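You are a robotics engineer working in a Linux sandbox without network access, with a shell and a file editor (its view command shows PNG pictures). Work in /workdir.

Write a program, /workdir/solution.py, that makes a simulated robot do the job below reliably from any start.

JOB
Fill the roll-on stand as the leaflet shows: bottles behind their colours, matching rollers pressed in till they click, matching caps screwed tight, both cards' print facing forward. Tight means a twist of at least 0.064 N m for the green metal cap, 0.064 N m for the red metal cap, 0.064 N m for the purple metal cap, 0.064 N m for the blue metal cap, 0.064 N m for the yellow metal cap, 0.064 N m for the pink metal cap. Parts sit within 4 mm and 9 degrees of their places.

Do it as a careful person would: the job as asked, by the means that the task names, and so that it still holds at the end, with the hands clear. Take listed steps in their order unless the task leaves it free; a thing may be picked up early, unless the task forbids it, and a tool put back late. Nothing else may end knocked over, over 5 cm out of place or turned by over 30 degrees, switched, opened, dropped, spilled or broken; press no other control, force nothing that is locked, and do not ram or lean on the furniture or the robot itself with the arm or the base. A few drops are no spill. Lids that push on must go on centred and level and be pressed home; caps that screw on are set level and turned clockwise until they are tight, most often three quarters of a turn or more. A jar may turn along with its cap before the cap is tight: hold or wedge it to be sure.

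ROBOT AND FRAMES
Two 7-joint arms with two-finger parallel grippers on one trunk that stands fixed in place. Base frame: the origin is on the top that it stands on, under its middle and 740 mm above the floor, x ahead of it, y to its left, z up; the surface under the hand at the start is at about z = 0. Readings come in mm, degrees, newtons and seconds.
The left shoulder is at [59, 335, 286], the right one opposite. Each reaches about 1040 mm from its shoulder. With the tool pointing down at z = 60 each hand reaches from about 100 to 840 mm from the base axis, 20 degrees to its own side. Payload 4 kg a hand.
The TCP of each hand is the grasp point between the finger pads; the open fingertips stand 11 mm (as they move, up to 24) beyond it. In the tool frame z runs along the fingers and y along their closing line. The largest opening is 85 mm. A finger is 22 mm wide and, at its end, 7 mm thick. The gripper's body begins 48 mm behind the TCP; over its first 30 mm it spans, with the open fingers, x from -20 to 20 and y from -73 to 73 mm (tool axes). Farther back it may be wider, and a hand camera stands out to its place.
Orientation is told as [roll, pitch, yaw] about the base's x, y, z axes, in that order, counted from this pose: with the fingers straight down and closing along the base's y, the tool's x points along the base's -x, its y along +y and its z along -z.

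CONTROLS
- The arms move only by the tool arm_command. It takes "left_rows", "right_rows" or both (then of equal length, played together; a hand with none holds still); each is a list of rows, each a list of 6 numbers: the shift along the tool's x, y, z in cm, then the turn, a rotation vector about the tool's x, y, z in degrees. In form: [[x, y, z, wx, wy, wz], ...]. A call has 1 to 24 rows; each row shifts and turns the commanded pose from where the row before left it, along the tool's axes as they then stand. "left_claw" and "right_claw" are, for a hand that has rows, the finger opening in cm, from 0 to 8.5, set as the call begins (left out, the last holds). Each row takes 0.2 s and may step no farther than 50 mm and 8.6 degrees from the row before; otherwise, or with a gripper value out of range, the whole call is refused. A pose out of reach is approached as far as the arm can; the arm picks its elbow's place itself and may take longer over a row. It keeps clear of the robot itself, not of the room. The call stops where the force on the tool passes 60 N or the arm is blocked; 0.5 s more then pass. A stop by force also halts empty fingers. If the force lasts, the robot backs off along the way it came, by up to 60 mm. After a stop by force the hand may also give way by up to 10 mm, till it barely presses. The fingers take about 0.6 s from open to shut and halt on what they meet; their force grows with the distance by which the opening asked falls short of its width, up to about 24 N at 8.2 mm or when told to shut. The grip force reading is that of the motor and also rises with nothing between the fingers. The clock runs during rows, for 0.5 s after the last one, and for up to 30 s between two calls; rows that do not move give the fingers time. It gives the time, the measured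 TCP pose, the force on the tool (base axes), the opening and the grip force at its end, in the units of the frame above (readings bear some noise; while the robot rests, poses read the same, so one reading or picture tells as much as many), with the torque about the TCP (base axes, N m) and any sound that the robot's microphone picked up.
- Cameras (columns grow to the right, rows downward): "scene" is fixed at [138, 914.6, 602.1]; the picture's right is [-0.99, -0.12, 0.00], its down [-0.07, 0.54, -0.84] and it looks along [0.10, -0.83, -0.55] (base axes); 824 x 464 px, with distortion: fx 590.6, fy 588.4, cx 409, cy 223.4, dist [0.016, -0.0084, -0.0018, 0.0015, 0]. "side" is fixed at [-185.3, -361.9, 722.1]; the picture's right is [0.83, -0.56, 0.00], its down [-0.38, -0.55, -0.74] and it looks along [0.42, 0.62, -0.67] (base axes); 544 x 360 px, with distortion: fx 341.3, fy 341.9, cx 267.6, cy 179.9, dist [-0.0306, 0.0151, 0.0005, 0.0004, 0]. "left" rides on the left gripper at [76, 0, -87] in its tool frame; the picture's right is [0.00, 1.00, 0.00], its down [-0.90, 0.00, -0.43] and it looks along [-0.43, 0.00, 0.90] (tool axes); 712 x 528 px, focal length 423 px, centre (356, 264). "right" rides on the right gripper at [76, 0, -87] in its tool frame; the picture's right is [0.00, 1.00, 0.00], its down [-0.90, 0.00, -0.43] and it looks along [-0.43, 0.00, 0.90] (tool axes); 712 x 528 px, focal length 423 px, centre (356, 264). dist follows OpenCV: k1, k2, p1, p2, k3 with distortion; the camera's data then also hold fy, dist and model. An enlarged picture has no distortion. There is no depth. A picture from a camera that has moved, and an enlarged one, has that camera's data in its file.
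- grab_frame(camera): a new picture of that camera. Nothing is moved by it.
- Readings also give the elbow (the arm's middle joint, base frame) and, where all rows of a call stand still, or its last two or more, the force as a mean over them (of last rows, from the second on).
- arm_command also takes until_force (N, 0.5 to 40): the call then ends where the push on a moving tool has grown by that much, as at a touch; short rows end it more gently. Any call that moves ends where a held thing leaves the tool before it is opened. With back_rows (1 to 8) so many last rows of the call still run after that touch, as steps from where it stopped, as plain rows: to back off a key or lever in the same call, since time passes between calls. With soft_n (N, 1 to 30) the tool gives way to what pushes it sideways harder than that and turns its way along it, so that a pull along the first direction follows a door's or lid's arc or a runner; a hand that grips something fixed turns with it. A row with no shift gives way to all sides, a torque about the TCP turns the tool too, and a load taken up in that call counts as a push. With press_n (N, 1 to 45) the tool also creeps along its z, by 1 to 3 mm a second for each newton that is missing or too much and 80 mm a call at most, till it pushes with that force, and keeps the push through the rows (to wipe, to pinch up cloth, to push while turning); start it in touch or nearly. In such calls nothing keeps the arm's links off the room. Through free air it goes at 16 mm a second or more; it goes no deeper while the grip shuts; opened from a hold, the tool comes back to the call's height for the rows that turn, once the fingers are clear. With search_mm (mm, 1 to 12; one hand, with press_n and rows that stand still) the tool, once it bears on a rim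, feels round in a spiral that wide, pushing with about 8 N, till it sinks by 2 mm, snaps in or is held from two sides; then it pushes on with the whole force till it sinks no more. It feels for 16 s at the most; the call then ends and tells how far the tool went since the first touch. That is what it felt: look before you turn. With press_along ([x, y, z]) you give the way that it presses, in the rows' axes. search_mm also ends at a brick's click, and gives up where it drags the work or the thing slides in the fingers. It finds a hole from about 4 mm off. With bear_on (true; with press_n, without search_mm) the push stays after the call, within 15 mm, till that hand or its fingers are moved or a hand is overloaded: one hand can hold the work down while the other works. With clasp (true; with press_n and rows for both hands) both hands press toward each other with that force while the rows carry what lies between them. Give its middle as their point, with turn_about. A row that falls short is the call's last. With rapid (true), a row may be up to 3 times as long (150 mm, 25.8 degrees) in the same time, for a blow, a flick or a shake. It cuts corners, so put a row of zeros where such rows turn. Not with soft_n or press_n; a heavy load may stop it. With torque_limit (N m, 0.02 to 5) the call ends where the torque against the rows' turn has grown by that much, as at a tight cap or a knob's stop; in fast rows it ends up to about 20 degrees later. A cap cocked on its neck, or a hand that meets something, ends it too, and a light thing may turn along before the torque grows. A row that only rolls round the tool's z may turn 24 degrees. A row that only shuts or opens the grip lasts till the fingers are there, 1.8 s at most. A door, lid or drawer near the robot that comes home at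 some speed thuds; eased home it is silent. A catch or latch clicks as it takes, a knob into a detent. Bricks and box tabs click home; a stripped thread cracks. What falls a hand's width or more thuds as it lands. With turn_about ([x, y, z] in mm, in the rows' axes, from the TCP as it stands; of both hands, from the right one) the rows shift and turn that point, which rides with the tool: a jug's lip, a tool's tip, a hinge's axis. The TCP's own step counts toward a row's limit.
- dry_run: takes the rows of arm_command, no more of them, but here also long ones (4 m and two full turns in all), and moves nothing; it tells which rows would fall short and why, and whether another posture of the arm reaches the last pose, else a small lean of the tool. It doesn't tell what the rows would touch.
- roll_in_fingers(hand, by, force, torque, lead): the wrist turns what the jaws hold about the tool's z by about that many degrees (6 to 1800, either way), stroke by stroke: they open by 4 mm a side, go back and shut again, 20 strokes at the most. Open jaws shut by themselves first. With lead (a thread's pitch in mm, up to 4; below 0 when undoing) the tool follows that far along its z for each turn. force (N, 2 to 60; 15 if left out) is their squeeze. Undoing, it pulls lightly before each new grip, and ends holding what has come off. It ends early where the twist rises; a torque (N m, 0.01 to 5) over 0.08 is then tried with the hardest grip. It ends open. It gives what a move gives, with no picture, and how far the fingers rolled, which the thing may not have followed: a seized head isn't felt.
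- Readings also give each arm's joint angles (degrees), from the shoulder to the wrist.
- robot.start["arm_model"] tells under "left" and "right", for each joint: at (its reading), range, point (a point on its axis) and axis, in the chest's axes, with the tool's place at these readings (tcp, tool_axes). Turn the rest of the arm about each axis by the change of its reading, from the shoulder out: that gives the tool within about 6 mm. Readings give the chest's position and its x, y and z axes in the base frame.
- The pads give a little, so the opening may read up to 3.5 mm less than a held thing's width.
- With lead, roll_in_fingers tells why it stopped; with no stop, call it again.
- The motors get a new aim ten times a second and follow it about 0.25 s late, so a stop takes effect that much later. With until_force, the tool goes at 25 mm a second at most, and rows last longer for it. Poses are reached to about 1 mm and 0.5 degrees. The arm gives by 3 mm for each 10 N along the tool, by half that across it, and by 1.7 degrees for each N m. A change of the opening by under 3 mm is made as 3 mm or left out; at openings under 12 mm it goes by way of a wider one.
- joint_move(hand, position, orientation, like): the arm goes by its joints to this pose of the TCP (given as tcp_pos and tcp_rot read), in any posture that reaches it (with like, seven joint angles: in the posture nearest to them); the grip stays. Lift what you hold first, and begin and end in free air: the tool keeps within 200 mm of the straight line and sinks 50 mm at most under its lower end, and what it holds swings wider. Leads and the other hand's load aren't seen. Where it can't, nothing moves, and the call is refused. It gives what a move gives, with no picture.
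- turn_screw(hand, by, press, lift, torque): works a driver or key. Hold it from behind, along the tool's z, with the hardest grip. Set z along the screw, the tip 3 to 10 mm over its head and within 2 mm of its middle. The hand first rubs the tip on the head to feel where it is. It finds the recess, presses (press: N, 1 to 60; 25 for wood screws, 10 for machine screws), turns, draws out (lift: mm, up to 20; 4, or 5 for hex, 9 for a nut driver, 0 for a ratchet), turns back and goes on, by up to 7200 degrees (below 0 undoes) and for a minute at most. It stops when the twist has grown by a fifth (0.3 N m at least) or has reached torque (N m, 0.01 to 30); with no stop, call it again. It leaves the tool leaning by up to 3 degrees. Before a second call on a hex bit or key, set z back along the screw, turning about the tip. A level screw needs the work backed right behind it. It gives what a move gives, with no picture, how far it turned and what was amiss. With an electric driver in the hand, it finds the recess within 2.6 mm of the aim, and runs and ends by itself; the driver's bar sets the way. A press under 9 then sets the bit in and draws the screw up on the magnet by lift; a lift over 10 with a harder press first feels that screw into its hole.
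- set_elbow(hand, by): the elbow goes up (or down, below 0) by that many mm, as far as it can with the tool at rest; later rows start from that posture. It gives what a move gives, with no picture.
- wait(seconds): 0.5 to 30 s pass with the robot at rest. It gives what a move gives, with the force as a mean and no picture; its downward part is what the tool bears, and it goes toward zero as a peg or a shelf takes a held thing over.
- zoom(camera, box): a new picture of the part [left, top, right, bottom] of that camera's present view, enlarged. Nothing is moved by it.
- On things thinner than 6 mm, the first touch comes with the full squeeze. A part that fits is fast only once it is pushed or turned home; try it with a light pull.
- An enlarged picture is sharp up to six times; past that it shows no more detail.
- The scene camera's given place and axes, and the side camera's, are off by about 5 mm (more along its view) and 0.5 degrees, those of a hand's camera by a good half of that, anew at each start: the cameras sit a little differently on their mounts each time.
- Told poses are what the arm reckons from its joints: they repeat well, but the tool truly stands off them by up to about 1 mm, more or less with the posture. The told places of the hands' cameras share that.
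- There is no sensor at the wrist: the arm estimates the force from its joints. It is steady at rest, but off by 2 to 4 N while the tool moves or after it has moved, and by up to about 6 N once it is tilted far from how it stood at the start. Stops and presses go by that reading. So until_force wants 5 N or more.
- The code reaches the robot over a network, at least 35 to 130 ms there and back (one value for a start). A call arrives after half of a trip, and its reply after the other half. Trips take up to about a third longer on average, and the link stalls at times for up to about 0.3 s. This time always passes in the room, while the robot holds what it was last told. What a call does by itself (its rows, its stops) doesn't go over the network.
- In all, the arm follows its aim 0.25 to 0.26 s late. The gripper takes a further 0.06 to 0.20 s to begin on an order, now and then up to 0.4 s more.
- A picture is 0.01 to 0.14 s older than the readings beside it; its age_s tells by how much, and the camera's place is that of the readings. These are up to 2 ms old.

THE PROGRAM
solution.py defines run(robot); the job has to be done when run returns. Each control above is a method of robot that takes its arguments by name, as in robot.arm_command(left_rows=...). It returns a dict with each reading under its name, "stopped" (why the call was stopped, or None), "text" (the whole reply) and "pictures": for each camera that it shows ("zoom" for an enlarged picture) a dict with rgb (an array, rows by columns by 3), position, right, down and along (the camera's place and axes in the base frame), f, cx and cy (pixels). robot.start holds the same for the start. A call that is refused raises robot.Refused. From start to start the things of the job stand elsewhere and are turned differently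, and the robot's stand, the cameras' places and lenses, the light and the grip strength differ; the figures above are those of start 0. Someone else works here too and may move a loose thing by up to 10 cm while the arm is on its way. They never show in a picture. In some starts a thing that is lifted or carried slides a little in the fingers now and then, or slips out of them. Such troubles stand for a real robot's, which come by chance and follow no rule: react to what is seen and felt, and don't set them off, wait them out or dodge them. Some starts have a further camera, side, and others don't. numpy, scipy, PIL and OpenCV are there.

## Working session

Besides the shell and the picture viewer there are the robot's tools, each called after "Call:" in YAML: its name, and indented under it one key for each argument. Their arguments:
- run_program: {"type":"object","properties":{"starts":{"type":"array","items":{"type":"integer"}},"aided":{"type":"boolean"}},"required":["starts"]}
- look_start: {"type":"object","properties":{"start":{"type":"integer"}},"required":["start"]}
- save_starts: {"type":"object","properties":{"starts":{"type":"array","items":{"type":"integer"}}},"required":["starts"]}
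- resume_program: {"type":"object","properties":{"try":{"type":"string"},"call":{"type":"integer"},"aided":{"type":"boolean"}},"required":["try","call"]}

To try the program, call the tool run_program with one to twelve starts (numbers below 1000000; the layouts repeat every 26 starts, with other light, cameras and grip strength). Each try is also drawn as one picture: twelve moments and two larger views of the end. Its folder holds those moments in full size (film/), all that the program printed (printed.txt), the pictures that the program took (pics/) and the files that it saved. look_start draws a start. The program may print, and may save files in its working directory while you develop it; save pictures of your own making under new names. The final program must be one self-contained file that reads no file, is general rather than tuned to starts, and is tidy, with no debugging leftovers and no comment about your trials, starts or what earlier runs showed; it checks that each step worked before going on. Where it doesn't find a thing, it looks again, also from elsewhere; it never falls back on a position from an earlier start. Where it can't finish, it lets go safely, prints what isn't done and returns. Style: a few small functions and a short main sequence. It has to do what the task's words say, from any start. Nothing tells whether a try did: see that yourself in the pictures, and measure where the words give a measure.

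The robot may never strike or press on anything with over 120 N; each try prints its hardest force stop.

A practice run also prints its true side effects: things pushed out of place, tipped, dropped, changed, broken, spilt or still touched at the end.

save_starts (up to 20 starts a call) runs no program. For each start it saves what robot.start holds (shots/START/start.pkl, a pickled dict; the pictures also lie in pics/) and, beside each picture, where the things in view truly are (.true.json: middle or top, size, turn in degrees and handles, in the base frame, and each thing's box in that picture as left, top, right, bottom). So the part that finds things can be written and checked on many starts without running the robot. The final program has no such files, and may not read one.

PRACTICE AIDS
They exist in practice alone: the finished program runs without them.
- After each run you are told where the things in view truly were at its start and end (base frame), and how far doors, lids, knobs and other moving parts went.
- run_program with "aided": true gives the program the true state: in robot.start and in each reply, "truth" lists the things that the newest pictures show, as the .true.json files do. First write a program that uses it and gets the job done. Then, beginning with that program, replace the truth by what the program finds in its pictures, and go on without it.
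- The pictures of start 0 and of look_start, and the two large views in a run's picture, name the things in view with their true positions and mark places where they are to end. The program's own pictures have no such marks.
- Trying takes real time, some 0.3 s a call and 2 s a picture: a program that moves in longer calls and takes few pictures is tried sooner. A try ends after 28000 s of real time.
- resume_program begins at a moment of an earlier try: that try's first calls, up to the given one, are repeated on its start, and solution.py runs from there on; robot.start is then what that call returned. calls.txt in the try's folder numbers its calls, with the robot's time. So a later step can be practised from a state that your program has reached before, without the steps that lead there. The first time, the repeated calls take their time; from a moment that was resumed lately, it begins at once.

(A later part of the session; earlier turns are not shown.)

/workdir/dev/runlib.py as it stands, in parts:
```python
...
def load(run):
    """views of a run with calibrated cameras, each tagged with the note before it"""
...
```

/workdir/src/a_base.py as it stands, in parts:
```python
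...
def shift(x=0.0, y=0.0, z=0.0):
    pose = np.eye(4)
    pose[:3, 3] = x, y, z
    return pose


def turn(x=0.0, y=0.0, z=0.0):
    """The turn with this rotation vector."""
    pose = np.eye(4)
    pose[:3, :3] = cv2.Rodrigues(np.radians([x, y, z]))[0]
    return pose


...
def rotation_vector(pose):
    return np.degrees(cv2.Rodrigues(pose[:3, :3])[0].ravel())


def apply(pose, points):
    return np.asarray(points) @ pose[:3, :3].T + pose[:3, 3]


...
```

View /workdir/runs/027_start6/film.png

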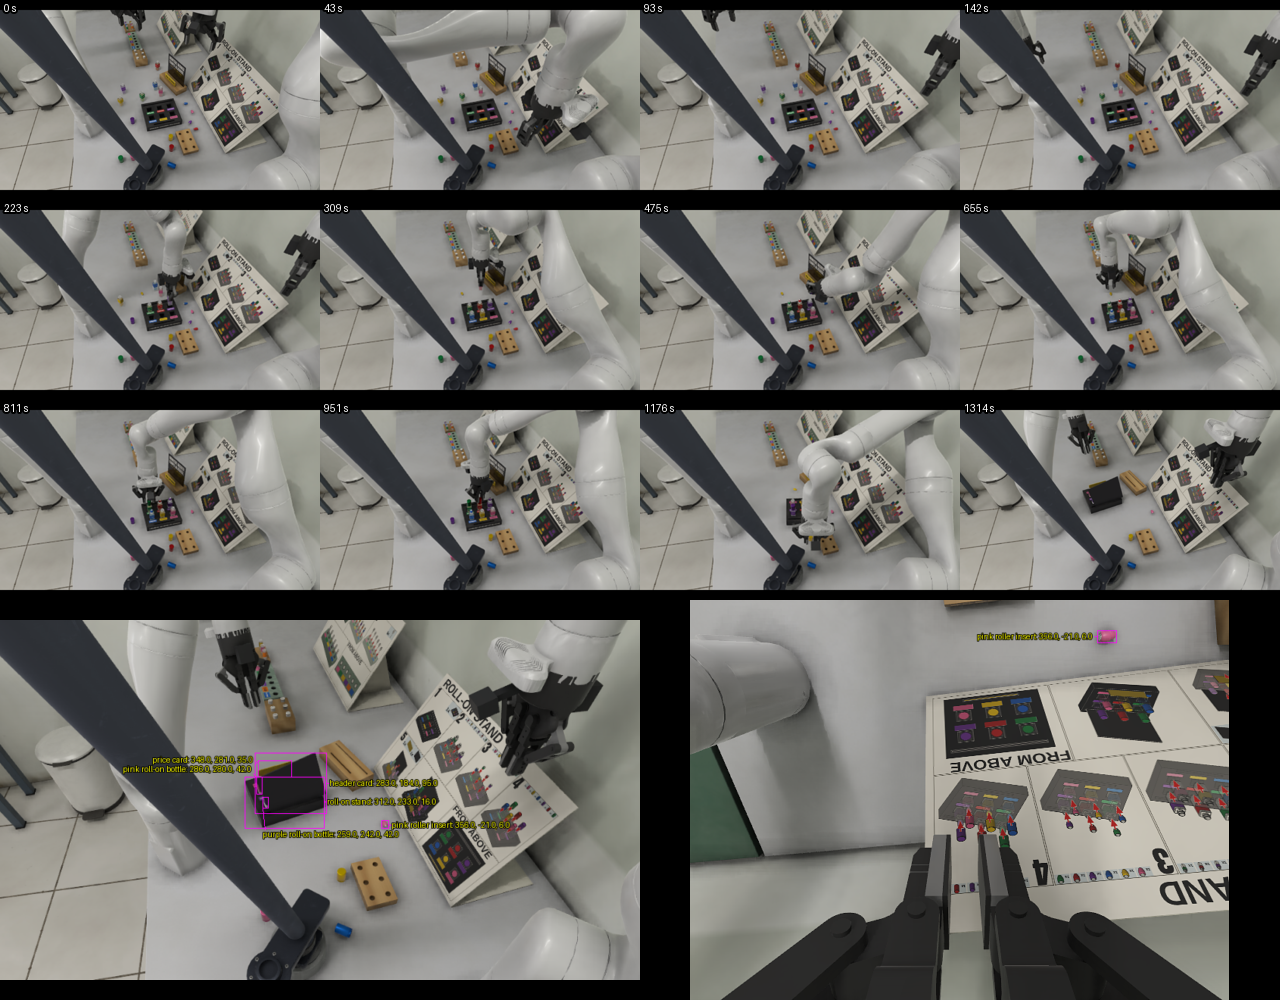

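```bash
cd /workdir/runs/027_start6 && grep '#' log.txt | grep -v -e ends -e 'locate' -e depth | sed 's/   # //' | awk '/deliver green roller/{f=1} f' | awk '/^turned/{printf "%s/%s ", $2,$4; next} /^stand/{printf "S%s ", $0; next} {print}' | sed 's/stand//g; s/  */ /g' | cut -c1-420 | head -150
```

```text
===== deliver green roller
check green roller [ 67.9 133.7 6.4] [0.1 0.6 0.1] [-0. 0. -0.1] 1.0
plan green roller right 9 [ 89. 461.8 1.5 -0. 0. 4. ] [ 83.7 489.5 1.2 0. 0. 6.3]
check green roller [ 67.8 133.9 6.5] [-0.1 0.2 0.1] [-0. 0. -0.8] 1.0
took green roller [-0.2 0.2 -0.3] [ 0.2 -0.1 0.1] 12.5
lowered to -0.4 aim -2.5
check green roller [115.6 158.3 6.2] [ 1.9 -0.2 0.1] [-0. -0. 0.3] 1.0
plan green roller right 33 [ 79.3 305.3 7.6 35. 0.2 11. ] [ 99.6 494.4 77. -1.2 -55. 79.1]
check green roller [115.6 158.5 6.3] [0. 0.1 0.1] [ 0. 0. -0.] 1.0
took green roller [ 0.2 0.1 -0. ] [-0. -0. -0.2] 12.5
in hand green roller [ 0.3 -0.6 0.2] 0.96 0.83
S [-0.9 0. 1.3 -0.1] 0.58 lowered to -1.7 aim -4.5
===== deliver red roller
check red roller [276.5 -72.4 6.2] [-1. -0.4 0.1] [ 0. 0. -0.4] 1.0
plan red roller right 14 [ 49.6 336. 1.3 -0. 0. 76.6] [ 81.7 393.7 1.2 0. -0. 98.3]
check red roller [276.9 -72.3 6.3] [0.4 0.2 0.1] [ 0. 0. -0.8] 1.0
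took red roller [ 0.2 -0.4 0.1] [ 0. 0. -0.1] 12.5
lowered to -0.3 aim -2.5
check red roller [115.5 59.8 6.2] [0.7 0.2 0.1] [-0. -0. 0.8] 1.0
plan red roller right 36 [ 58.2 462. 7.6 -0.5 35. 122.7] [ 92.8 315.5 78.2 26.4 -48.3 115.9]
check red roller [115.5 60.1 6.3] [-0. 0.3 0.1] [0. 0. 0.3] 1.0
took red roller [-0. 0.1 -0.7] [ 0.1 -0.2 0.2] 12.5
in hand red roller [ 0.7 -1.2 0.3] 0.79 0.71
S [ 0.2 -0.6 0.9 0.2] 0.4 lowered to -1.4 aim -4.5
===== deliver purple roller
check purple roller [296.3 -35.2 6.2] [-1.1 0. 0.1] [0. 0. 3.2] 1.0
plan purple roller right 26 [ 38.8 445.5 5. 2.8 19.8 133.1] [ 47.2 595.8 5. 14.1 14.1 87.8]
check purple roller [296.7 -35.4 6.2] [ 0.4 -0.2 0.1] [-0. -0. -0.1] 1.0
took purple roller [-0. 0.2 0.2] [-0.1 -0.3 0.2] 12.5
lowered to 0.3 aim -1.5
check purple roller [385.1 186.6 6.2] [-0.4 0.1 0.1] [-0. 0. 1.4] 1.0
plan purple roller right 49 [ 73.7 673.5 7.6 -24.2 -25.3 -117.3] [ 28.4 288. 77.9 55. -1.1 -119.6]
check purple roller [384.6 187.3 6.3] [-0.5 0.7 0.1] [ 0. -0. -0.2] 1.0
took purple roller [ 0.2 0.2 -0.4] [ 0.2 0. -0.2] 12.5
in hand purple roller [-0.5 0.1 0.2] 0.46 0.42
S [0.4 0. 0.4 0.3] 0.27 lowered to -0.5 aim -2.5
===== deliver blue roller
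check blue roller [388.7 28.3 6.1] [-1.2 0.1 0.1] [-0. -0. 3.6] 1.0
plan blue roller right 8 [ 47.7 486.4 1.2 0. -0. 84.9] [ 58. 611. 1.2 0. -0. 77. ]
check blue roller [389. 28.4 6.2] [0.2 0.1 0.1] [-0. 0. 0.3] 1.0
took blue roller [ 0.1 0.1 -0.4] [-0.2 -0.4 -0.2] 12.5
lowered to 0.5 aim -2.5
check blue roller [385.8 186.8 6.2] [0.3 0.4 0.1] [ 0. -0. 0.1] 1.0
plan blue roller right 49 [ 73.5 677.7 7.6 -24.7 -24.8 -118.4] [ 38.9 288.9 77.4 53.3 13.5 -114.7]
check blue roller [385.4 187.6 6.3] [-0.4 0.8 0.1] [-0. -0. 0.] 1.0
took blue roller [-0.3 0.3 -0. ] [-0.1 -0.1 0.2] 12.5
in hand blue roller [ 0. -0.8 0.1] 0.71 0.38
S [0.7 0.5 0.8 0.2] 0.41 lowered to -1.5 aim -4.5
===== deliver yellow roller
check yellow roller [340.2 252. 5.9] [-1.2 0.2 0. ] [-0. 0. -0.4] 1.0
plan yellow roller right 11 [ 64.3 647.9 1. -0. -0. -5.3] [ 60.9 620.7 1.2 -0. -0. -15.9]
check yellow roller [339.9 251.5 5.9] [-0.3 -0.5 0. ] [ 0. 0. -0.2] 1.0
took yellow roller [-0.2 0.1 -0.1] [-0.1 -0.1 -0.1] 12.5
lowered to -0.7 aim -2.5
check yellow roller [361.5 212.4 6.1] [1. 1.5 0. ] [-0. 0. 0.2] 1.0
plan yellow roller right 5 [ 60.9 622.5 1.2 -0. -0. -15.7] [ 60.9 620.7 1.2 -0. -0. -15.9]
check yellow roller [360.9 211.8 6. ] [-0.6 -0.6 -0.1] [ 0. -0. 0.1] 0.92
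took yellow roller [ 0.1 -0.1 0.2] [ 0. -0.1 -0.1] 12.5
lowered to 0.0 aim -2.5
check yellow roller [361.1 211.7 6.1] [0.6 0.8 0. ] [ 0. -0. -0.1] 1.0
plan yellow roller right 5 [ 60.9 621.7 1.2 -0. -0. -16. ] [ 60.9 620.7 1.2 -0. -0. -15.9]
check yellow roller [360.8 211.4 6. ] [-0.3 -0.3 -0.1] [ 0. -0. -0.1] 0.96
took yellow roller [ 0.2 -0.5 0.7] [-0.1 -0. -0.2] 12.5
lowered to -0.4 aim -2.5
check yellow roller [361.3 211.5 6.1] [0.8 0.6 0. ] [0. 0. 0.2] 1.0
plan yellow roller right 5 [ 60.9 621.6 1.2 -0. -0. -15.7] [ 60.9 620.7 1.2 -0. -0. -15.9]
check yellow roller [360.9 211.2 6. ] [-0.4 -0.3 -0.1] [-0. -0. 0.1] 0.92
took yellow roller [-0. 0.3 0.5] [ 0. -0.1 -0.1] 12.5
lowered to -0.8 aim -2.5
check yellow roller [361.1 212.1 6.1] [0.6 1.2 0. ] [-0. -0. 0.5] 1.0
plan yellow roller right 5 [ 60.9 622. 1.2 -0. -0. -15.4] [ 60.9 620.7 1.2 -0. -0. -15.9]
check yellow roller [360.7 211.7 6. ] [-0.4 -0.4 -0.1] [-0. -0. -0.2] 0.92
took yellow roller [-0.2 0.1 0.3] [0.1 0.1 0. ] 12.5
lowered to -0.3 aim -2.5
check yellow roller [361. 211.4 6.1] [0.5 0.5 0. ] [ 0. 0. -0.2] 1.0
plan yellow roller right 5 [ 60.9 621.4 1.2 -0. -0. -16.1] [ 60.9 620.7 1.2 -0. -0. -15.9]
check yellow roller [360.7 211. 6. ] [-0.3 -0.4 -0.1] [0. 0. 0.2] 0.92
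took yellow roller [ 0.3 -0.1 0.3] [ 0.1 -0.1 0.3] 12.5
lowered to -0.2 aim -2.5
check yellow roller [360.5 211.1 6.1] [0. 0.2 0. ] [-0. 0. -0.] 1.0
plan yellow roller right 5 [ 60.9 620.9 1.2 -0. -0. -15.9] [ 60.9 620.7 1.2 -0. -0. -15.9]
check yellow roller [360.3 210.7 6. ] [-0.3 -0.4 -0.1] [-0. 0. 0.1] 0.92
took yellow roller [-0.2 -0.3 -0.2] [-0.1 0.1 0.3] 12.5
lowered to -0.3 aim -2.5
check yellow roller [361.1 212.2 6.1] [0.6 1.2 0. ] [-0. -0. 0.4] 1.0
plan yellow roller right 5 [ 60.9 622.1 1.2 -0. -0. -15.5] [ 60.9 620.7 1.2 -0. -0. -15.9]
check yellow roller [360.9 211.6 6. ] [-0.2 -0.6 -0.1] [-0. -0. 0.2] 0.96
took yellow roller [0.3 0.4 0.5] [0.1 0.2 0.2] 12.5
lowered to -0.6 aim -2.5
===== deliver pink roller
check pink roller [356.7 -20.5 6.2] [-2.2 -0.8 0.1] [ 130.2 -124.3 0. ] 1.0
check pink roller [356.8 -20.7 6.3] [ 0. -0.2 0.1] [ 0. -0. -0.3] 1.0
check pink roller [356.8 -20.7 6.4] [ 0. -0. 0.1] [-0. 0. 0.] 1.0
check pink roller [356.7 -20.8 6.5] [-0. -0.1 0.1] [-0. 0. 0.2] 1.0
check pink roller [356.8 -20.8 6.6] [ 0.1 -0.1 0.1] [-0. -0. -0.] 1.0
check pink roller [356.8 -20.7 6.7] [-0. 0.2 0.1] [-0. -0. -0.] 1.0
check pink roller [356.7 -20.8 6.8] [-0.1 -0.1 0.1] [-0. 0. -0.2] 1.0
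check pink roller [356.9 -20.6 6.9] [0.2 0.2 0.1] [-0. 0. 0.2] 1.0
===== press green roller
S [-0.2 0.1 0.3 -0.7] 0.57 pressed green roller True 87.6
===== press red roller
S [-0.2 0. 0.6 -0.1] 0.47 pressed red roller True 87.0
===== press purple roller
S [-0. -0.3 0.5 0.1] 0.58 pressed purple roller True 87.1
===== press blue roller
S [-0.1 1. 0.5 -0. ] 0.65 pressed blue roller True 87.3
===== press yellow roller
===== press pink roller
===== deliver green cap
check green cap [ -2.6 126.2 15.3] [-0. 0.3 -0. ] [ 0. 0. -4.5] 0.62
plan green cap right 9 [ 97.8 460.5 12.3 0. -0. 15. ] [ 68.3 518.9 80.5 0. -0. 20.4]
check green cap [ -2.4 126.6 15.3] [0.1 0.4 0.1] [ 0. 0. -0.] 1.0
took green cap [ 0.2 -0.5 0.5] [ 0.3 0.1 -0.1] 18.5
in hand green cap [-0.4 0. 0.2] 0.54 0.46
S [ 0.1 -0.5 0.4 -0. ] 0.3 lowered to 0.2 aim -2.5
===== screw green cap
screw green cap right 0 31
S [0.4 0.2 0.6 0.1] 0.86 300.0/-0.2 S [-0.2 0.2 0.9 -0. ] 0.89 600.0/0.2 S [ 0.2 -0. 1. 0. ] 0.87 660.0/0.1 681.0/-0.0 702.0/0.2 S [-0.2 0. 0.5 -0.2] 0.32 723.0/0.3 S [-0.3 -0.2 0.7 -0.2] 0.23 744.0/0.6 S [ 0.1 -0.3 0.6 -0.3] 0.26 765.0/1.2 S [ 0. -0.1 0. 0.2] 0.27 786.0/1.1 S [-0.2 0.2 0.5 -0.1] 0.4 ===== deliver red cap
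check red cap [136.1 -21.4 15.3] [-0.6 1.1 -0. ] [0. 0. 4.5] 0.62
plan red cap right 10 [ 76.2 317.8 12.3 0. -0. -83.8] [ 63.1 501.5 80.5 0. -0. -109.6]
check red cap [136.5 -21.8 15.3] [ 0.4 -0.4 0.1] [0. 0. 0.4] 1.0
took red cap [ 0.4 -0.5 -0.4] [-0.1 0. 0.5] 18.5
in hand red cap [ 0.3 -0.4 1.4] 0.54 0.5
S [-2.3 -0.8 -0. -0.4] 0.56 lowered to 0.2 aim -2.5
===== screw red cap
screw red cap right 0 31
S [0.1 0.2 0.8 0. ] 0.84 300.0/-0.2 S [0.1 0.2 1. 0. ] 0.85 600.0/-0.2 S [ 0.3 0. 0.9 -0. ] 0.83 660.0/0.1 681.0/-0.0 702.0/-0.1 S [-0.5 -0.2 0. -0.3] 0.34 723.0/0.1 S [0.1 0.1 0.3 0.2] 0.46 744.0/0.4 S [ 0.2 0.8 0.4 -0.8] 0.34 765.0/0.8 S [ 0.6 0.2 0.6 -0.5] 0.32 786.0/0.8 S [-0.4 -0.1 0.5 0. ] 0.35 807.0/0.5 S [0.1 0.4 0.6 0.1] 0.47 828.0/0.5 S [-0.4 0.2 0.4 -0.8] 0.49 849.0/1.0 S [-0.1 1.3 0.2 -1.8] 0.31 870.0/0.6
check purple cap [170.7 192.4 15.1] [ 0.1 0.5 -0. ] [0. 0. 5.3] 0.62
plan purple cap right 12 [ 78. 534. 12.1 0. -0. 47.1] [ 58.7 472.8 80.7 0. -0. 53.5]
check purple cap [170.4 192.2 15.2] [-0.2 -0.2 0.1] [ 0. 0. -0.2] 1.0
took purple cap [-0.3 -0.5 0.2] [ 0.1 -0.1 0. ] 18.5
in hand purple cap [0.2 0.3 0.9] 1.0 0.92
S [ 3.1 -1. 0. -1.5] 0.01 in hand purple cap [ 0.1 -0.1 0.9] 0.62 0.54
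S [-0.6 0.5 1.1 0.2] 0.82 lowered to -0.7 aim -4.5
===== screw purple cap
screw purple cap right 0 31
S [0.2 0.3 0.6 0.1] 0.35 300.0/0.0 S [-0.3 -0.2 0.8 -0.1] 0.37 600.0/0.0 S [0.1 0.1 0.9 0.1] 0.38 660.0/0.3 681.0/0.1 702.0/-0.0 S [-0. 0.2 0.7 -0. ] 0.75 723.0/-0.0 S [ 0.2 -0.1 0.8 -0. ] 0.83 744.0/0.1 S [ 1.3 -6.9 0.7 -7. ] 0.86 765.0/0.1 S [ 5.6 -4.9 0.2 -5.3] 0.07 786.0/1.0 S [ 3.2 -2.2 -0.2 -1.8] 0.06 807.0/0.5 S [ 0.3 -0.5 -0. -0.6] 0.06 828.0/0.7 S [ 1.1 -1.5 -0.1 -1. ] 0.04 849.0/0.4 S [-1.5 2. 0.1 -0.5] 0.0
check blue cap [ 75.3 -54.3 9.5] [-0.2 0.6 -0.1] [-0. -0. 0.4] 1.0
check blue cap [ 75.5 -54.4 9.4] [ 0.2 -0. -0. ] [ 0. -0. -0.1] 1.0
check blue cap [ 75.4 -54.5 9.4] [-0.1 -0.1 -0. ] [-0. -0. 0.1] 1.0
check blue cap [ 75.4 -54.5 9.3] [ 0. -0. -0.] [-0. 0. 0.] 1.0
check blue cap [ 75.5 -54.5 9.3] [ 0.1 -0. -0. ] [ 0. 0. -0.1] 1.0
check blue cap [ 75.8 -54.4 9.3] [ 0.3 0.1 -0. ] [-0. -0. 0.1] 1.0
check blue cap [ 75.6 -54.3 9.3] [-0.2 0. -0. ] [0. 0. 0.1] 1.0
check blue cap [ 75.7 -54.2 9.2] [ 0.1 0.1 -0. ] [ 0. -0. -0.1] 1.0
===== screw blue cap
===== deliver yellow cap
===== screw yellow cap
===== deliver pink cap
===== screw pink cap
```

```bash
cd /workdir/runs && grep -l roll_in */calls.txt | head; cd 027_start6; n=$(grep -n 'screw purple cap right' log.txt | cut -d: -f1); sed -n "$n,+75p" log.txt | grep -v zoom | cut -c1-150 | tail -42; cd ../027_start0; sed -n '540,556p' log.txt | cut -c1-230
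```

```text
017_start0/calls.txt
019_start0/calls.txt
020_start0/calls.txt
023_start0/calls.txt
[1114.9] arm_c r n1 p[239.8 123.5 107.2] r[-0.  0. 99.] F-1.0 w18.5 J[  72.   36.    6.   95.   -4.   49. -146.]  ['hardest press of base, trunk or ar
[1116.1] arm_c r n2 p[239.9 123.5 107.2] r[-0.  0. 99.] F-1.0 w28.3 J[  72.   36.    6.   95.   -4.   49. -146.] {'right_claw': 2.8} ['hardest press o
[1121.6] arm_c r n18 p[239.7 124.  114.8] r[-0. -0. 38.] F0.2 w28.3 J[ 31.  66. -82.  92.  66.  82.  99.]  ['hardest press of base, trunk or arm so fa
   # stand [0.1 0.1 0.9 0.1] 0.38
[1122.8] arm_c r n2 p[238.9 123.7 106.2] r[ 0. -0. 38.] F0.1 w28.3 J[ 30.  67. -82.  93.  67.  81.  98.]  ['hardest press of base, trunk or arm so far
[1123.7] arm_c r n2 p[239.9 124.3 106.3] r[ 0. -0. 38.] F0.3 w28.3 J[ 30.  67. -82.  93.  67.  81.  98.]  ['hardest press of base, trunk or arm so far
[1124.9] arm_c r n2 p[239.9 124.3 106.4] r[ 0.  0. 38.] F1.1 w18.5 J[ 30.  67. -82.  93.  67.  81.  99.] {'right_claw': 0.0} ['hardest press of base, 
[1125.8] arm_c r n2 p[239.9 124.7 106.3] r[ 0.  0. 38.] F8.4 w18.5 J[ 30.  67. -82.  93.  67.  81.  99.]  ['hardest press of base, trunk or arm so far
   # depth 3.9
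[1128.0] arm_c r n8 p[240.  124.6 105.7] r[ -0.  -0. -21.] F5.8 w18.5 J[ 32.  61. -73.  93.  60.  74.  43.]  ['hardest press of base, trunk or arm so 
   # turned 660.0 sunk 0.3
[1129.4] arm_c r n4 p[240.2 124.7 105.5] r[ -0.   0. -42.] F8.3 w18.5 J[ 33.  58. -69.  93.  57.  70.  24.]  ['hardest press of base, trunk or arm so 
   # turned 681.0 sunk 0.1
[1130.7] arm_c r n4 p[240.2 124.6 105.4] r[ -0.   0. -64.] F7.7 w18.5 J[ 34.  56. -65.  93.  54.  68.   5.]  ['hardest press of base, trunk or arm so 
   # turned 702.0 sunk -0.0
   # stand [-0.   0.2  0.7 -0. ] 0.75
[1132.3] arm_c r n4 p[240.1 124.9 105.3] r[ -0.   0. -84.] F5.5 w18.5 J[ 35.  53. -61.  93.  51.  65. -14.]  ['hardest press of base, trunk or arm so 
   # turned 723.0 sunk -0.0
   # stand [ 0.2 -0.1  0.8 -0. ] 0.83
[1133.8] arm_c r n4 p[240.4 124.7 105.1] r[  -0.   -0. -105.] F7.1 w18.5 J[ 37.  51. -56.  93.  46.  63. -31.]  ['hardest press of base, trunk or arm 
   # turned 744.0 sunk 0.1
   # stand [ 1.3 -6.9  0.7 -7. ] 0.86
[1135.5] arm_c r n4 p[240.4 124.1 104.9] r[   0.    0. -126.] F6.7 w18.5 J[ 38.  49. -52.  93.  43.  60. -50.]  ['hardest press of base, trunk or arm 
   # turned 765.0 sunk 0.1
   # stand [ 5.6 -4.9  0.2 -5.3] 0.07
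[1137.1] arm_c r n4 p[240.1 124.5 103.8] r[   0.    0. -147.] F6.4 w18.5 J[ 41.  47. -47.  93.  39.  58. -68.]  ['hardest press of base, trunk or arm 
   # turned 786.0 sunk 1.0
   # stand [ 3.2 -2.2 -0.2 -1.8] 0.06
[1138.7] arm_c r n4 p[239.7 124.2 103.2] r[   0.   -0. -168.] F6.8 w18.5 J[ 44.  45. -41.  93.  34.  55. -85.]  ['hardest press of base, trunk or arm 
   # turned 807.0 sunk 0.5
   # stand [ 0.3 -0.5 -0.  -0.6] 0.06
[1140.3] arm_c r n4 p[240.3 124.4 102.4] r[  0.   0. 171.] F6.5 w18.5 J[  46.   43.  -36.   93.   30.   54. -103.]  ['hardest press of base, trunk or 
   # turned 828.0 sunk 0.7
   # stand [ 1.1 -1.5 -0.1 -1. ] 0.04
[1141.9] arm_c r n4 p[240.5 124.6 101.9] r[  0.  -0. 150.] F5.4 w18.5 J[  49.   42.  -31.   94.   25.   52. -119.]  ['hardest press of base, trunk or 
   # turned 849.0 sunk 0.4
   # stand [-1.5  2.   0.1 -0.5] 0.01
[1143.7] arm_c r n4 p[240.  124.7 100.9] r[  0.   0. 129.] F5.5 w18.7 J[  52.   40.  -25.   94.   21.   51. -138.]  ['hardest press of base, trunk or 
   # turned 870.0 sunk 0.9
   # stand [ 0.2  0.2 -0.1 -0.4] 0.01
[1145.3] arm_c r n4 p[239.9 124.5 100.3] r[  0.   0. 108.] F6.1 w18.5 J[  56.   39.  -19.   94.   16.   50. -154.]  ['hardest press of base, trunk or 
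   # turned 891.0 sunk 0.5
   # check blue roller [169.1 232.9   6.2] [0.5 0.5 0.1] [-0.   0.  -2.2] 1.0
[418.6] dry_r r every row is in reach
[423.0] arm_c r n16 p[125.8 156.6 109.8] r[-19.   4. -80.] F0.0 w26.6 J[ 60.  42. -17.  90. -10.  55.  33.] {'right_claw': 2.6399999999999997} 
[426.4] arm_c r n14 p[180.  232.4  71.7] r[-0. 35. -2.] F-1.2 w26.6 J[ 45.  67. -42.  61.   5.  72. 107.] {'right_claw': 2.6399999999999997} 
[428.3] set_e r n0 p[180.  232.2  71.6] r[-0. 35. -2.] F-0.2 w26.6 J[ 57.  61. -11.  62. -22.  74. 123.] {'hand': 'right', 'by': 300} ['right hand out of reach, approached as far as the arm can: row 1']
   # plan blue roller right 38 [ 61.9 630.2   7.6   1.3  35.  116. ] [ 96.  539.8  78.7   4.9 -54.8  89. ]
[428.3] zoom {'camera': 'right', 'box': [284, 281, 430, 390]}
   # ends [np.float64(0.19), np.float64(0.52)]
   # check blue roller [169.7 232.9   6.3] [ 0.6 -0.   0.1] [ 0.  -0.   0.2] 1.0
[428.3] dry_r r every row is in reach
[431.1] arm_c r n10 p[194.3 232.8 154.6] r[-0. -0.  0.] F-1.2 w26.6 J[ 78.  44.   4.  70.  -3.  67. 106.]  
[431.1] zoom {'camera': 'right', 'box': [297, 119, 416, 207]}
   # ends [np.float64(0.16), np.float64(0.44)]
   # check blue roller [169.7 233.    6.3] [-0.   0.1  0.1] [-0.  -0.   0.6] 1.0
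[431.1] dry_r r every row is in reach
[434.2] arm_c r n10 p[180.  232.9  72.6] r[-0. 35. -1.] F-1.5 w26.6 J[ 57.  61. -11.  61. -23.  75. 124.] {'right_claw': 2.6399999999999997} 
   # plan blue roller right 34 [ 61.9 632.9   7.7   0.9  35.  116.7] [ 96.  539.8  78.7   4.9 -54.8  89. ]
```

```bash
cd /workdir && cat dev/lib.py dev/runlib.py dev/truth.py | head -120; ls dev shots/0 shots/0/pics; cat runs/027_start6/printed.txt | head; ls runs/027_start6
```

```text
import json,glob,sys,os
def note(*a): pass
sys.path.insert(0,'/workdir/dev')
for _f in sorted(glob.glob('/workdir/src/[a-y]_*.py')): exec(compile(open(_f).read(),_f,'exec'))
from truth import truth
np.set_printoptions(precision=1, suppress=True, linewidth=200)
def pic(f):
    j=json.load(open(f[:-4]+'.json')); p=dict(j)
    for k in('position','right','down','along'): p[k]=np.array(j[k],float)
    p['rgb']=cv2.imread(f)[:,:,::-1].copy(); return p
def view(f,cam=None):
    p=pic(f); v=View(cam or Camera('x',p),p); v.rgb=p['rgb']; v.name=f; return v
def tri(obs):
    A=np.zeros((3,3));b=np.zeros(3)
    for v,px in obs:
        d=v.pose[:3,:3]@np.r_[(np.array(px)-v.centre)/v.f,1]; d/=norm(d); M=np.eye(3)-np.outer(d,d); A+=M;b+=M@v.pose[:3,3]
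    X=np.linalg.solve(A,b); return X,[norm(v.project(X)-px).round(1) for v,px in obs]
from lib import *
import pickle,re
def load(run):
    """views of a run with calibrated cameras, each tagged with the note before it"""
    F=pickle.load(open(run+'/found.pkl','rb')); cams={}
    for s in('left','right'):
        cams[s]=Camera(s,pic(f'{run}/pics/000_{s}.png')); cams[s].offset=F['off'][s]
    out=[];n=0;tag=''
    for l in open(run+'/log.txt'):
        if l.startswith('   #'): tag=l[5:].strip(); continue
        n+=1
        m=re.search(r"\] (zoom|grab_) \{'camera': '(\w+)'",l)
        if m: out.append((m[1],m[2],tag)); tag=''
    fs=sorted(f for f in glob.glob(run+'/pics/*.png') if '/000_' not in f)
    assert len(fs)==len(out),(len(fs),len(out))
    V=[]
    for f,(k,s,tag) in zip(fs,out):
        p=pic(f); v=View(cams.get(s) or Camera(s,p),p,F['slip'].get(s,0)); v.rgb=p['rgb'];v.name=f;v.tag=tag;v.zoom=k=='zoom';V.append(v)
    return F,V
def masked(v,colours=None):
    im=v.rgb[:,:,::-1].copy()
    for c in colours or HUES:
        for p in v.patches[c]: cv2.polylines(im,[(p-.5).astype(np.int32)],True,(255,255,0),1)
    return im
def draw(im,v,shape,col=(0,0,255)):
    for p in v.project(shape): cv2.polylines(im,[cv2.convexHull(np.rint(p-.5).astype(np.int32))],True,col,1)
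def crop(im,v,pts,margin,size=260):
    c=v.project(pts.reshape(-1,3)); m=(c.min(0)+c.max(0))/2; h=np.ptp(c,axis=0).max()/2+margin*v.scale(pts); k=size/2/h
    return cv2.warpAffine(im,np.array([[k,0,size/2-k*m[0]],[0,k,size/2-k*m[1]]]),(size,size),flags=cv2.INTER_AREA)
def sheet(ims,cols,out='/workdir/dev/v.png'):
    ims=list(ims)
    while len(ims)%cols: ims.append(ims[0]*0)
    cv2.imwrite(out,np.vstack([np.hstack(ims[i:i+cols]) for i in range(0,len(ims),cols)]))
def label(im,t): cv2.putText(im,t,(3,14),0,.45,(0,255,255),1); return im
import pickle, json, glob, numpy as np
def truth(s):
    T={}
    for f in sorted(glob.glob(f'/workdir/shots/{s}/pics/*.true.json')):
        for t in json.load(open(f))['things']: T[t['name']]=t
    return T
dev:
base0.py
c1.py
c2.py
e1.py
e10.py
e11.py
e12.py
e13.py
e14.py
e15.py
e16.py
e17.py
e2.py
e3.py
e4.py
e5.py
e6.py
e7.py
e8.py
e9.py
g1.py
hooks.py
kin0.py
l1.py
l2.py
leaf.pkl
lib.py
m0.png
m1.py
m12.png
m18.png
m2.py
m24.png
m3.py
m4.py
m6.png
mont.py
r1.py
runlib.py
s1.py
s2.py
s3.py
t1.py
t2.py
t3.py
t4.py
t5.py
t6.py
t7.py
truth.py
v.png
v2.png
vis0.py
x0.py

shots/0:
pics
start.pkl

shots/0/pics:
000_left.json
000_left.png
000_left.true.json
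000_right.json
000_right.png
000_right.true.json
000_scene.json
000_scene.png
000_scene.true.json
000_side.json
000_side.png
000_side.true.json
bad ['deliver yellow roller', 'deliver pink roller', 'screw red cap', 'screw purple cap', 'deliver blue cap']
real 1586 cpu 172
calls.txt
film
film.png
found.pkl
log.txt
pics
printed.txt
solution.py
```

```bash
cd /workdir/runs && grep -n -m2 -B4 'hardest press' 027_start6/log.txt | cut -c1-330; grep -o "hardest press[^']*" 027_start6/log.txt | uniq -c; grep -o "hardest press[^']*" 027_start0/log.txt | uniq -c; grep -ho "heard[^']*" 027_start*/log.txt | sort | uniq -c;  grep -i -A1 'roll' 020_start0/printed.txt 023_start0/printed.txt | cut -c1-300 | head -20
```

```text
549-[462.8] arm_c r n2 p[377.1 194.9  27.7] r[  0.  35. 136.] F1.1 w12.5 J[  80.   71.   20.   48.   13.   79. -119.] {'right_claw': 0.0} 
550-   # took purple roller [ 0.2  0.2 -0.4] [ 0.2  0.  -0.2] 12.5
551-[463.7] arm_c r n2 p[376.7 194.9  74.2] r[  0.  35. 136.] F2.6 w12.5 J[  80.   67.   20.   48.   13.   82. -117.]  
552-[463.7] dry_r r every row is in reach
553:[469.0] arm_c r n24 p[332.6  58.7 142.1] r[-14. -40. 104.] F1.3 w12.5 J[ -3.  41. -57. 130. -26. -10. -91.]  ['the right upper arm leant on something, up to 84 N', 'hardest press of base, trunk or arm so far: 74 N', 'stops so far: 1', 'stopped in row 23 (right hand): the arm was blocked (upper arm on something outside); the 
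554-[469.0] dry_r r right hand would fall short: row 17, 18 (row 17: the arm would meet the robot's body; short by 3.0 mm and 6.0 degrees; another posture of the arm reaches the last pose)
555-[469.0] dry_r r every row is in reach
556:[475.2] arm_c r n24 p[320.2  69.5 135.7] r[ -33.   27. -173.] F1.6 w12.5 J[ 39.  27. -18. 137.  -5. -24. -32.]  ['the right upper arm leant on something, up to 50 N', 'hardest press of base, trunk or arm so far: 74 N', 'stops so far: 1']
    466 hardest press of base, trunk or arm so far: 74 N
      9 heard: snap
```

```bash
cd /workdir && cat dev/kin0.py | head -40; cat > dev/k1.py <<'E'
from lib import *
import pickle
S=pickle.load(open('/workdir/shots/6/start.pkl','rb'))
F=pickle.load(open('/workdir/runs/027_start6/found.pkl','rb'))
M=S['arm_model']['right']; print(type(M), M.keys() if isinstance(M,dict) else len(M)); print(M)
print(F['poses']['leaflet'])
print(S['pictures']['scene']['position'], list(S['pictures']))
E
python3 dev/k1.py; sed -n '553p' runs/027_start6/log.txt | cut -c200-700; ls runs/027_start6/film
```

```text
BASE={'left':np.array([60.,330.]),'right':np.array([60.,-330.])}
def wrap(a): return (a+180)%360-180
def joints(h,p,R):
    W=p-309.5*R[:,2]; d=W[:2]-BASE[h]; rho=np.hypot(*d); dz=W[2]-285.8; D=np.hypot(rho,dz)
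    if not 110<D<735: return None
    az=np.arctan2(d[1],d[0]); j4=np.pi-np.arccos((421**2+314.5**2-D*D)/(2*421*314.5))
    j2=np.pi/2-np.arctan2(dz,rho)-np.arccos((421**2+D*D-314.5**2)/(2*421*D))
    F=Rot.from_euler('ZY',[az,j2+j4]).as_matrix()
    M=F.T@R
    j6=np.arccos(np.clip(M[2,2],-1,1)); j5=np.arctan2(M[1,2],M[0,2]); j7=np.arctan2(M[2,1],-M[2,0])+np.pi
    s=1 if h=='left' else -1
    return wrap(np.degrees([-s*az,j2,0,j4,s*j5,j6,s*j7]))
def split(h,p,R):
    """wrist azimuth, lean vector and spin of the tool"""
    z=R[:,2]; ax=np.cross([0,0,-1],z); n=np.linalg.norm(ax); lean=ax/max(n,1e-9)*np.arctan2(n,-z[2])
    U=Rot.from_rotvec(-lean).as_matrix()@R
    d=(p-309.5*z)[:2]-BASE[h]; az=np.degrees(np.arctan2(d[1],d[0]))
    return az,lean,wrap(np.degrees(np.arctan2(U[1,0],U[0,0]))-az)
def arc(h,p0,R0_,p1,R1,n):
    a0,l0,s0=split(h,p0,R0_); a1,l1,s1=split(h,p1,R1)
    r0=np.hypot(*((p0-309.5*R0_[:,2])[:2]-BASE[h])); r1=np.hypot(*((p1-309.5*R1[:,2])[:2]-BASE[h]))
    out=[]
    for t in np.linspace(0,1,n+1)[1:]:
        a=a0+(a1-a0)*t; R=Rot.from_rotvec(l0+(l1-l0)*t).as_matrix()@ori(a+s0+(s1-s0)*t+180)
        xy=BASE[h]+(r0+(r1-r0)*t)*np.array([np.cos(np.radians(a)),np.sin(np.radians(a))])+309.5*R[:2,2]
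        out.append((np.array([*xy,p0[2]+(p1[2]-p0[2])*t]),R))
    return out
def travel(s,p,R,claw=None,hold=2,tag='',step=45):
    p=np.array(p,float)
    n=1
    while True:
        P=[(s.cp,s.cR)]+arc(s.h,s.cp,s.cR,p,R,n)
        rows=[[*(a[1].T@(b[0]-a[0])/10),*Rot.from_matrix(a[1].T@b[1]).as_rotvec(degrees=True)] for a,b in zip(P,P[1:])]
        A=np.array(rows); k=max(np.linalg.norm(A[:,:3],axis=1).max()*10/step,np.linalg.norm(A[:,3:],axis=1).max()/8.4)
        if k<=1: break
        n=int(np.ceil(n*k))
    rows=A.tolist()+[[0]*6]*hold; t=time.time()
    for i in range(0,len(rows),24):
        a={s.h+'_rows':rows[i:i+24]}
        if claw is not None: a[s.h+'_claw']=claw/10
<class 'dict'> dict_keys(['at', 'range', 'point', 'axis', 'slides', 'tcp', 'tool_axes'])
{'at': [48.5, 20.81, 2.52, 72.02, -0.88, 87.17, 133.89], 'range': [[-175.0, 175.0], [-126.0, 126.0], [-175.0, 175.0], [2.0, 145.0], [-175.0, 175.0], [-117.0, 117.0], [-175.0, 175.0]], 'point': [[60.0, -330.0, -128.3], [64.0, -333.6, 0.0], [118.3, -281.8, 196.7], [163.3, -221.4, 393.3], [303.0, -67.0, 383.0], [376.3, 9.3, 377.8], [376.2, 9.5, 210.3]], 'axis': [[0.0, 0.0, 1.0], [-0.7489, 0.6627, 0.0], [-0.2354, -0.266, -0.9348], [-0.721, 0.6928, -0.0156], [-0.6926, -0.7196, 0.0489], [-0.7205, 0.6934, -0.0003], [-0.0005, -0.0001, 1.0]], 'slides': [False, False, False, False, False, False, False], 'tcp': [376.3, 9.5, 68.3], 'tool_axes': [[-1.0, 0.0003, -0.0005], [0.0003, 1.0, 0.0001], [0.0005, 0.0001, -1.0]]}
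[[ -0.7   0.7   0.  367.3]
 [ -0.7  -0.7   0.  -68.3]
 [  0.    0.    1.   -0.3]
 [  0.    0.    0.    1. ]]
[-218.  -169.1  731.3] ['scene', 'right', 'left', 'side']
m so far: 74 N', 'stops so far: 1', 'stopped in row 23 (right hand): the arm was blocked (upper arm on something outside); the commanded pose is now the measured one']
00_0s.png
01_43s.png
02_93s.png
03_142s.png
04_223s.png
05_309s.png
06_475s.png
07_655s.png
08_811s.png
09_951s.png
10_1176s.png
11_1314s.png
```

```bash
cd /workdir && sed -n '30,34p' runs/027_start6/calls.txt | cut -c1-400; wc runs/027_start6/calls.txt; grep -c set_e runs/027_start*/log.txt; grep -o "dry_r . .*" runs/027_start*/log.txt | sed 's/.*dry_r . //; s/row [0-9, ]*//g; s/short by.*degrees//' | sort | uniq -c | sort -rn | head
```

```text
30 25.6 s arm_command
31 25.7 s zoom
32 25.8 s zoom
33 25.9 s zoom
34 26.0 s zoom
 1100  4400 24325 runs/027_start6/calls.txt
runs/027_start0/log.txt:23
runs/027_start6/log.txt:34
    271 every is in reach
      1 right hand would fall short: (: the arm would meet the robot's body; ; another posture of the arm reaches the last pose)
      1 left hand would fall short: (: the arm would meet the robot's body; ; another posture of the arm reaches the last pose)
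      1 left hand would fall short: (: joint 1 at its end (1 is at the shoulder); ; another posture of the arm reaches the last pose)
```

```bash
cd /workdir && grep -n "roll_in" dev/e*.py dev/base0.py | cut -c1-220; for r in 017 019 020 023; do echo == $r; grep -n -B1 roll_in runs/${r}_start0/calls.txt | tr '\n' ' ' | cut -c1-400; echo; grep -i -E "roll(ed|_)|stroke" runs/${r}_start0/printed.txt | cut -c1-420 | head -5; done; grep -A45 'deliver header' runs/027_start6/log.txt | grep -v -e zoom -e dry | cut -c1-125 | tail -22
```

```text
dev/e11.py:5:        r=robot.roll_in_fingers(hand='right',by=720,force=15,torque=0.1,lead=2.3); A.upd(r); A.sync(); A.show('roll',0); print(A.q, R2rpy(A.R))
dev/e13.py:8:        r=robot.roll_in_fingers(hand='right',by=100,force=15,torque=0.1,lead=2.3); A.upd(r); A.sync(); A.show('roll',0); print('   ',A.q[[2,6]], R2rpy(A.R)); tr(A,robot,K)
dev/e13.py:11:        r=robot.roll_in_fingers(hand='right',by=60,force=15,torque=tq,lead=2.3); A.upd(r); A.sync(); A.show(f'roll {tq}',0); print('   ',A.q[[2,6]], R2rpy(A.R)); tr(A,robot,K)
dev/e14.py:10:        r=robot.roll_in_fingers(hand='right',by=40,force=15,torque=tq,lead=2.0); A.upd(r); A.sync()
dev/e16.py:16:        r=robot.roll_in_fingers(hand='right',by=12,force=f,torque=5); A.upd(r)
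== 017
61-61 83.6 s zoom 62:62 131.7 s roll_in_fingers 63-63 131.7 s zoom 64:64 142.9 s roll_in_fingers 

[131.7] roll p[330.8 139.8  99.2] e[0. 0. 0.] F[ 0.6 -0.4  0.2] M[0.14 0.03 0.04] w28.5 gf0.1 ['fingers rolled: 720.0', 'strokes: 5']
[142.9] roll p[330.7 139.6  99. ] e[0. 0. 0.] F[ 0.6 -2.9 -0.5] M[ 0.42  0.18 -0.2 ] w28.5 gf0.1 ['fingers rolled: 2.0', 'strokes: 2', 'stopped: the twist at the wrist rose to the torque asked for']
== 019
103-103 122.3 s zoom 104:104 129.7 s roll_in_fingers 105-105 129.8 s zoom 106:106 144.4 s roll_in_fingers 107-107 144.4 s zoom 108:108 158.3 s roll_in_fingers 109-109 158.4 s zoom 110:110 179.0 s roll_in_fingers 111-111 179.1 s zoom 112:112 199.4 s roll_in_fingers 113-113 199.4 s zoom 114:114 213.3 s roll_in_fingers 115-115 213.4 s zoom 116:116 233.4 s roll_in_fingers 117-117 233.4 s zoom 118:118 

[129.7] roll p[320.7 236.2 102.4] e[0. 0. 0.] F[-0.4 -0.1  2.1] M[-0.01 -0.06  0.1 ] w28.5 gf0.1 ['fingers rolled: 100.0', 'strokes: 2']
[144.4] roll p[320.7 236.1 101.9] e[0. 0. 0.] F[-1.3 -2.1 -0.8] M[ 0.38 -0.24 -0.14] w28.9 gf0.1 ['fingers rolled: 100.0', 'strokes: 3']
[158.3] roll p[321.  235.8 101.3] e[0. 0. 0.] F[-1.2 -1.3 -0.3] M[ 0.19 -0.1  -0.01] w28.5 gf0.1 ['fingers rolled: 100.0', 'strokes: 2']
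[179.0] roll p[321.2 235.7 100.6] e[0. 0. 0.] F[-1.3 -2.3 -0.4] M[ 0.28 -0.22 -0.24] w28.9 gf0.1 ['fingers rolled: 100.0', 'strokes: 2']
[199.4] roll p[320.8 235.7 100.3] e[0. 0. 0.] F[-0.7 -0.8 -1.2] M[ 0.12 -0.2  -0.14] w28.9 gf0.1 ['fingers rolled: 100.0', 'strokes: 3']
== 020
103-103 122.3 s zoom 104:104 129.7 s roll_in_fingers 105-105 129.8 s zoom 106:106 144.4 s roll_in_fingers 107-107 144.4 s zoom 108:108 158.3 s roll_in_fingers 109-109 158.4 s zoom 110:110 179.0 s roll_in_fingers 111-111 179.1 s zoom 112:112 199.4 s roll_in_fingers 113-113 199.4 s zoom 114:114 213.3 s roll_in_fingers 115-115 213.4 s zoom 116:116 233.4 s roll_in_fingers 117-117 233.4 s zoom 118:118 

== 023
158-158 199.1 s zoom 159:159 204.3 s roll_in_fingers 160-160 204.3 s zoom 161:161 209.5 s roll_in_fingers 162-162 209.5 s zoom 163:163 214.4 s roll_in_fingers 164-164 214.4 s zoom 165:165 219.3 s roll_in_fingers 166-166 219.3 s zoom 167:167 224.5 s roll_in_fingers 168-168 224.5 s zoom 169:169 229.4 s roll_in_fingers 

[1220.1] arm_c r n3 p[498.6 140.8 175. ] r[   0.    0. -118.] F0.1 w15.6 J[51. 53. 12. 48. -9. 80. 20.]  ['hardest press of b
[1221.1] arm_c r n2 p[499.  140.7 163. ] r[   0.    0. -118.] F-0.4 w15.6 J[51. 53. 12. 50. -9. 78. 20.]  ['hardest press of 
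[1222.2] arm_c r n2 p[499.1 140.7 163.1] r[   0.    0. -118.] F-0.2 w2.3 J[51. 53. 12. 50. -9. 78. 20.] {'right_claw': 0.0} [
   # took header card [-0.2  0.1 -0.2] [ 0.1 -0.1 -0.1] 2.3
[1223.4] arm_c r n2 p[499.7 140.5 208.5] r[   0.    0. -118.] F-1.6 w2.3 J[51. 52. 12. 44. -9. 85. 20.]  ['hardest press of b
[1227.2] arm_c r n15 p[280.8  81.2 227.5] r[ -1.   0. 161.] F42.5 w2.3 J[ 82.  26.  30.  91. -14.  66. -68.]  ['hardest press
   # stand [ 2.3  0.4 -0.   0.3] 0.03
[1232.2] arm_c r n20 p[174.7  72.  187.6] r[ -0.  -0. -50.] F4.5 w2.3 J[ 67.  23.  -9. 102.   4.  56.  52.]  ['hardest press 
[1234.9] arm_c r n7 p[290.9 218.9 192.5] r[ -1.  -1. -90.] F3.8 w2.3 J[68. 45.  3. 60. -3. 76. 25.]  ['hardest press of base,
[1240.9] arm_c r n24 p[176.8 -53.3 196.7] r[ -0.   0. 159.] F-1.6 w2.3 J[ 77.   7.  11. 122.  -1.  51. -87.]  ['hardest press
[1241.7] arm_c r n1 p[176.3 -52.9 196.4] r[ -0.   0. 159.] F-1.6 w2.3 J[ 77.   7.  11. 122.  -1.  51. -87.]  ['hardest press 
[1244.7] arm_c r n12 p[279.5 188.6 202.1] r[ -0.   0. 143.] F-0.2 w2.3 J[ 75.  39.  15.  70. -10.  72. -97.]  ['hardest press
   # stand [ 0.3  0.2  0.4 -0. ] 0.53
[1245.8] arm_c r n2 p[279.2 188.6 193.7] r[ -0.   0. 143.] F0.0 w2.3 J[ 75.  40.  15.  71. -10.  70. -97.]  ['hardest press o
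[1246.5] arm_c r n1 p[279.2 188.7 189.1] r[ -0.   0. 143.] F-0.3 w2.3 J[ 75.  40.  15.  72. -10.  70. -97.]  ['hardest press 
[1247.3] arm_c r n1 p[279.1 188.9 187. ] r[ -0.   0. 143.] F-1.2 w2.3 J[ 75.  40.  15.  72. -10.  69. -97.]  ['hardest press 
[1248.1] arm_c r n1 p[279.1 188.5 185.5] r[ -0.   0. 143.] F-1.2 w2.3 J[ 75.  40.  15.  72. -10.  69. -97.]  ['hardest press 
[1248.8] arm_c r n1 p[278.6 188.2 182.4] r[ -0.   0. 143.] F-0.9 w2.3 J[ 75.  40.  15.  72. -10.  69. -97.]  ['hardest press 
[1249.6] arm_c r n1 p[279.5 188.5 178.9] r[ -0.   0. 143.] F-0.6 w2.3 J[ 75.  40.  15.  72. -10.  68. -97.]  ['hardest press 
[1250.4] arm_c r n1 p[278.3 188.2 174.6] r[ -0.   0. 143.] F-0.1 w2.3 J[ 75.  40.  14.  73. -10.  68. -97.]  ['hardest press 
[1251.1] arm_c r n1 p[278.3 188.1 171.8] r[ -0.   0. 143.] F0.4 w2.3 J[ 75.  41.  14.  73. -10.  67. -97.]  ['hardest press o
[1251.9] arm_c r n1 p[279.  188.8 168.4] r[ -0.   0. 143.] F-0.1 w2.3 J[ 75.  41.  14.  74. -10.  67. -96.]  ['hardest press 
```

```bash
cd /workdir && cat > dev/k2.py <<'E'
from lib import *
import pickle
S=pickle.load(open('/workdir/shots/6/start.pkl','rb'))
M=S['arm_model']['right']; at,P,A=(np.array(M[k]) for k in('at','point','axis')); A/=norm(A,axis=1,keepdims=True)
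T0=shift(*M['tcp']); T0[:3,:3]=np.array(M['tool_axes']).T
def fk(q):
    T=shift(z=285.8); ax=[];pt=[]
    for i in range(7):
        ax.append(T[:3,:3]@A[i]); pt.append(apply(T,P[i]))
        T=T@shift(*P[i])@turn(*A[i]*(q[i]-at[i]))@shift(*-P[i])
    T=T@T0; ax,pt=np.array(ax),np.array(pt)
    return T,np.vstack([np.cross(ax,T[:3,3]-pt).T/1000,ax.T]),pt
def go(q,spin,W=np.ones(7),k=0,q0=None):
    q=np.array(q,float); T,_,_=fk(q)
    n=int(abs(spin)/3)+1
    for a in np.linspace(0,spin,n+1)[1:]:
        G=T@turn(z=a)
        for _ in range(2):
            C,J,_=fk(q); e=np.r_[(G-C)[:3,3]/1000,np.radians(rotation_vector(G@inv(C)))]
            q+=np.degrees(W*np.linalg.pinv(J*W)@e) if 0 else np.degrees(W*(np.linalg.pinv(J*W)@e))
    return q
print(fk([72,36,6,95,-4,49,-146])[0][:3,3])
print(go([72,36,6,95,-4,49,-146],-300).round(), '[31 66 -82 92 66 82 99]')
print(go([30,67,-82,93,67,81,99],60).round(), '[32 61 -73 93 60 74 43]')
print(go([32,61,-73,93,60,74,43],231).round(), '[56 39 -19 94 16 50 -154]')
E
python3 dev/k2.py
```

```text
[242.6 121.  110.8]
[ 32.  57. -68.  93.  56.  70. 105.] [31 66 -82 92 66 82 99]
[ 31.  61. -73.  93.  60.  73.  43.] [32 61 -73 93 60 74 43]
[  56.   39.  -20.   94.   16.   50. -154.] [56 39 -19 94 16 50 -154]
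```

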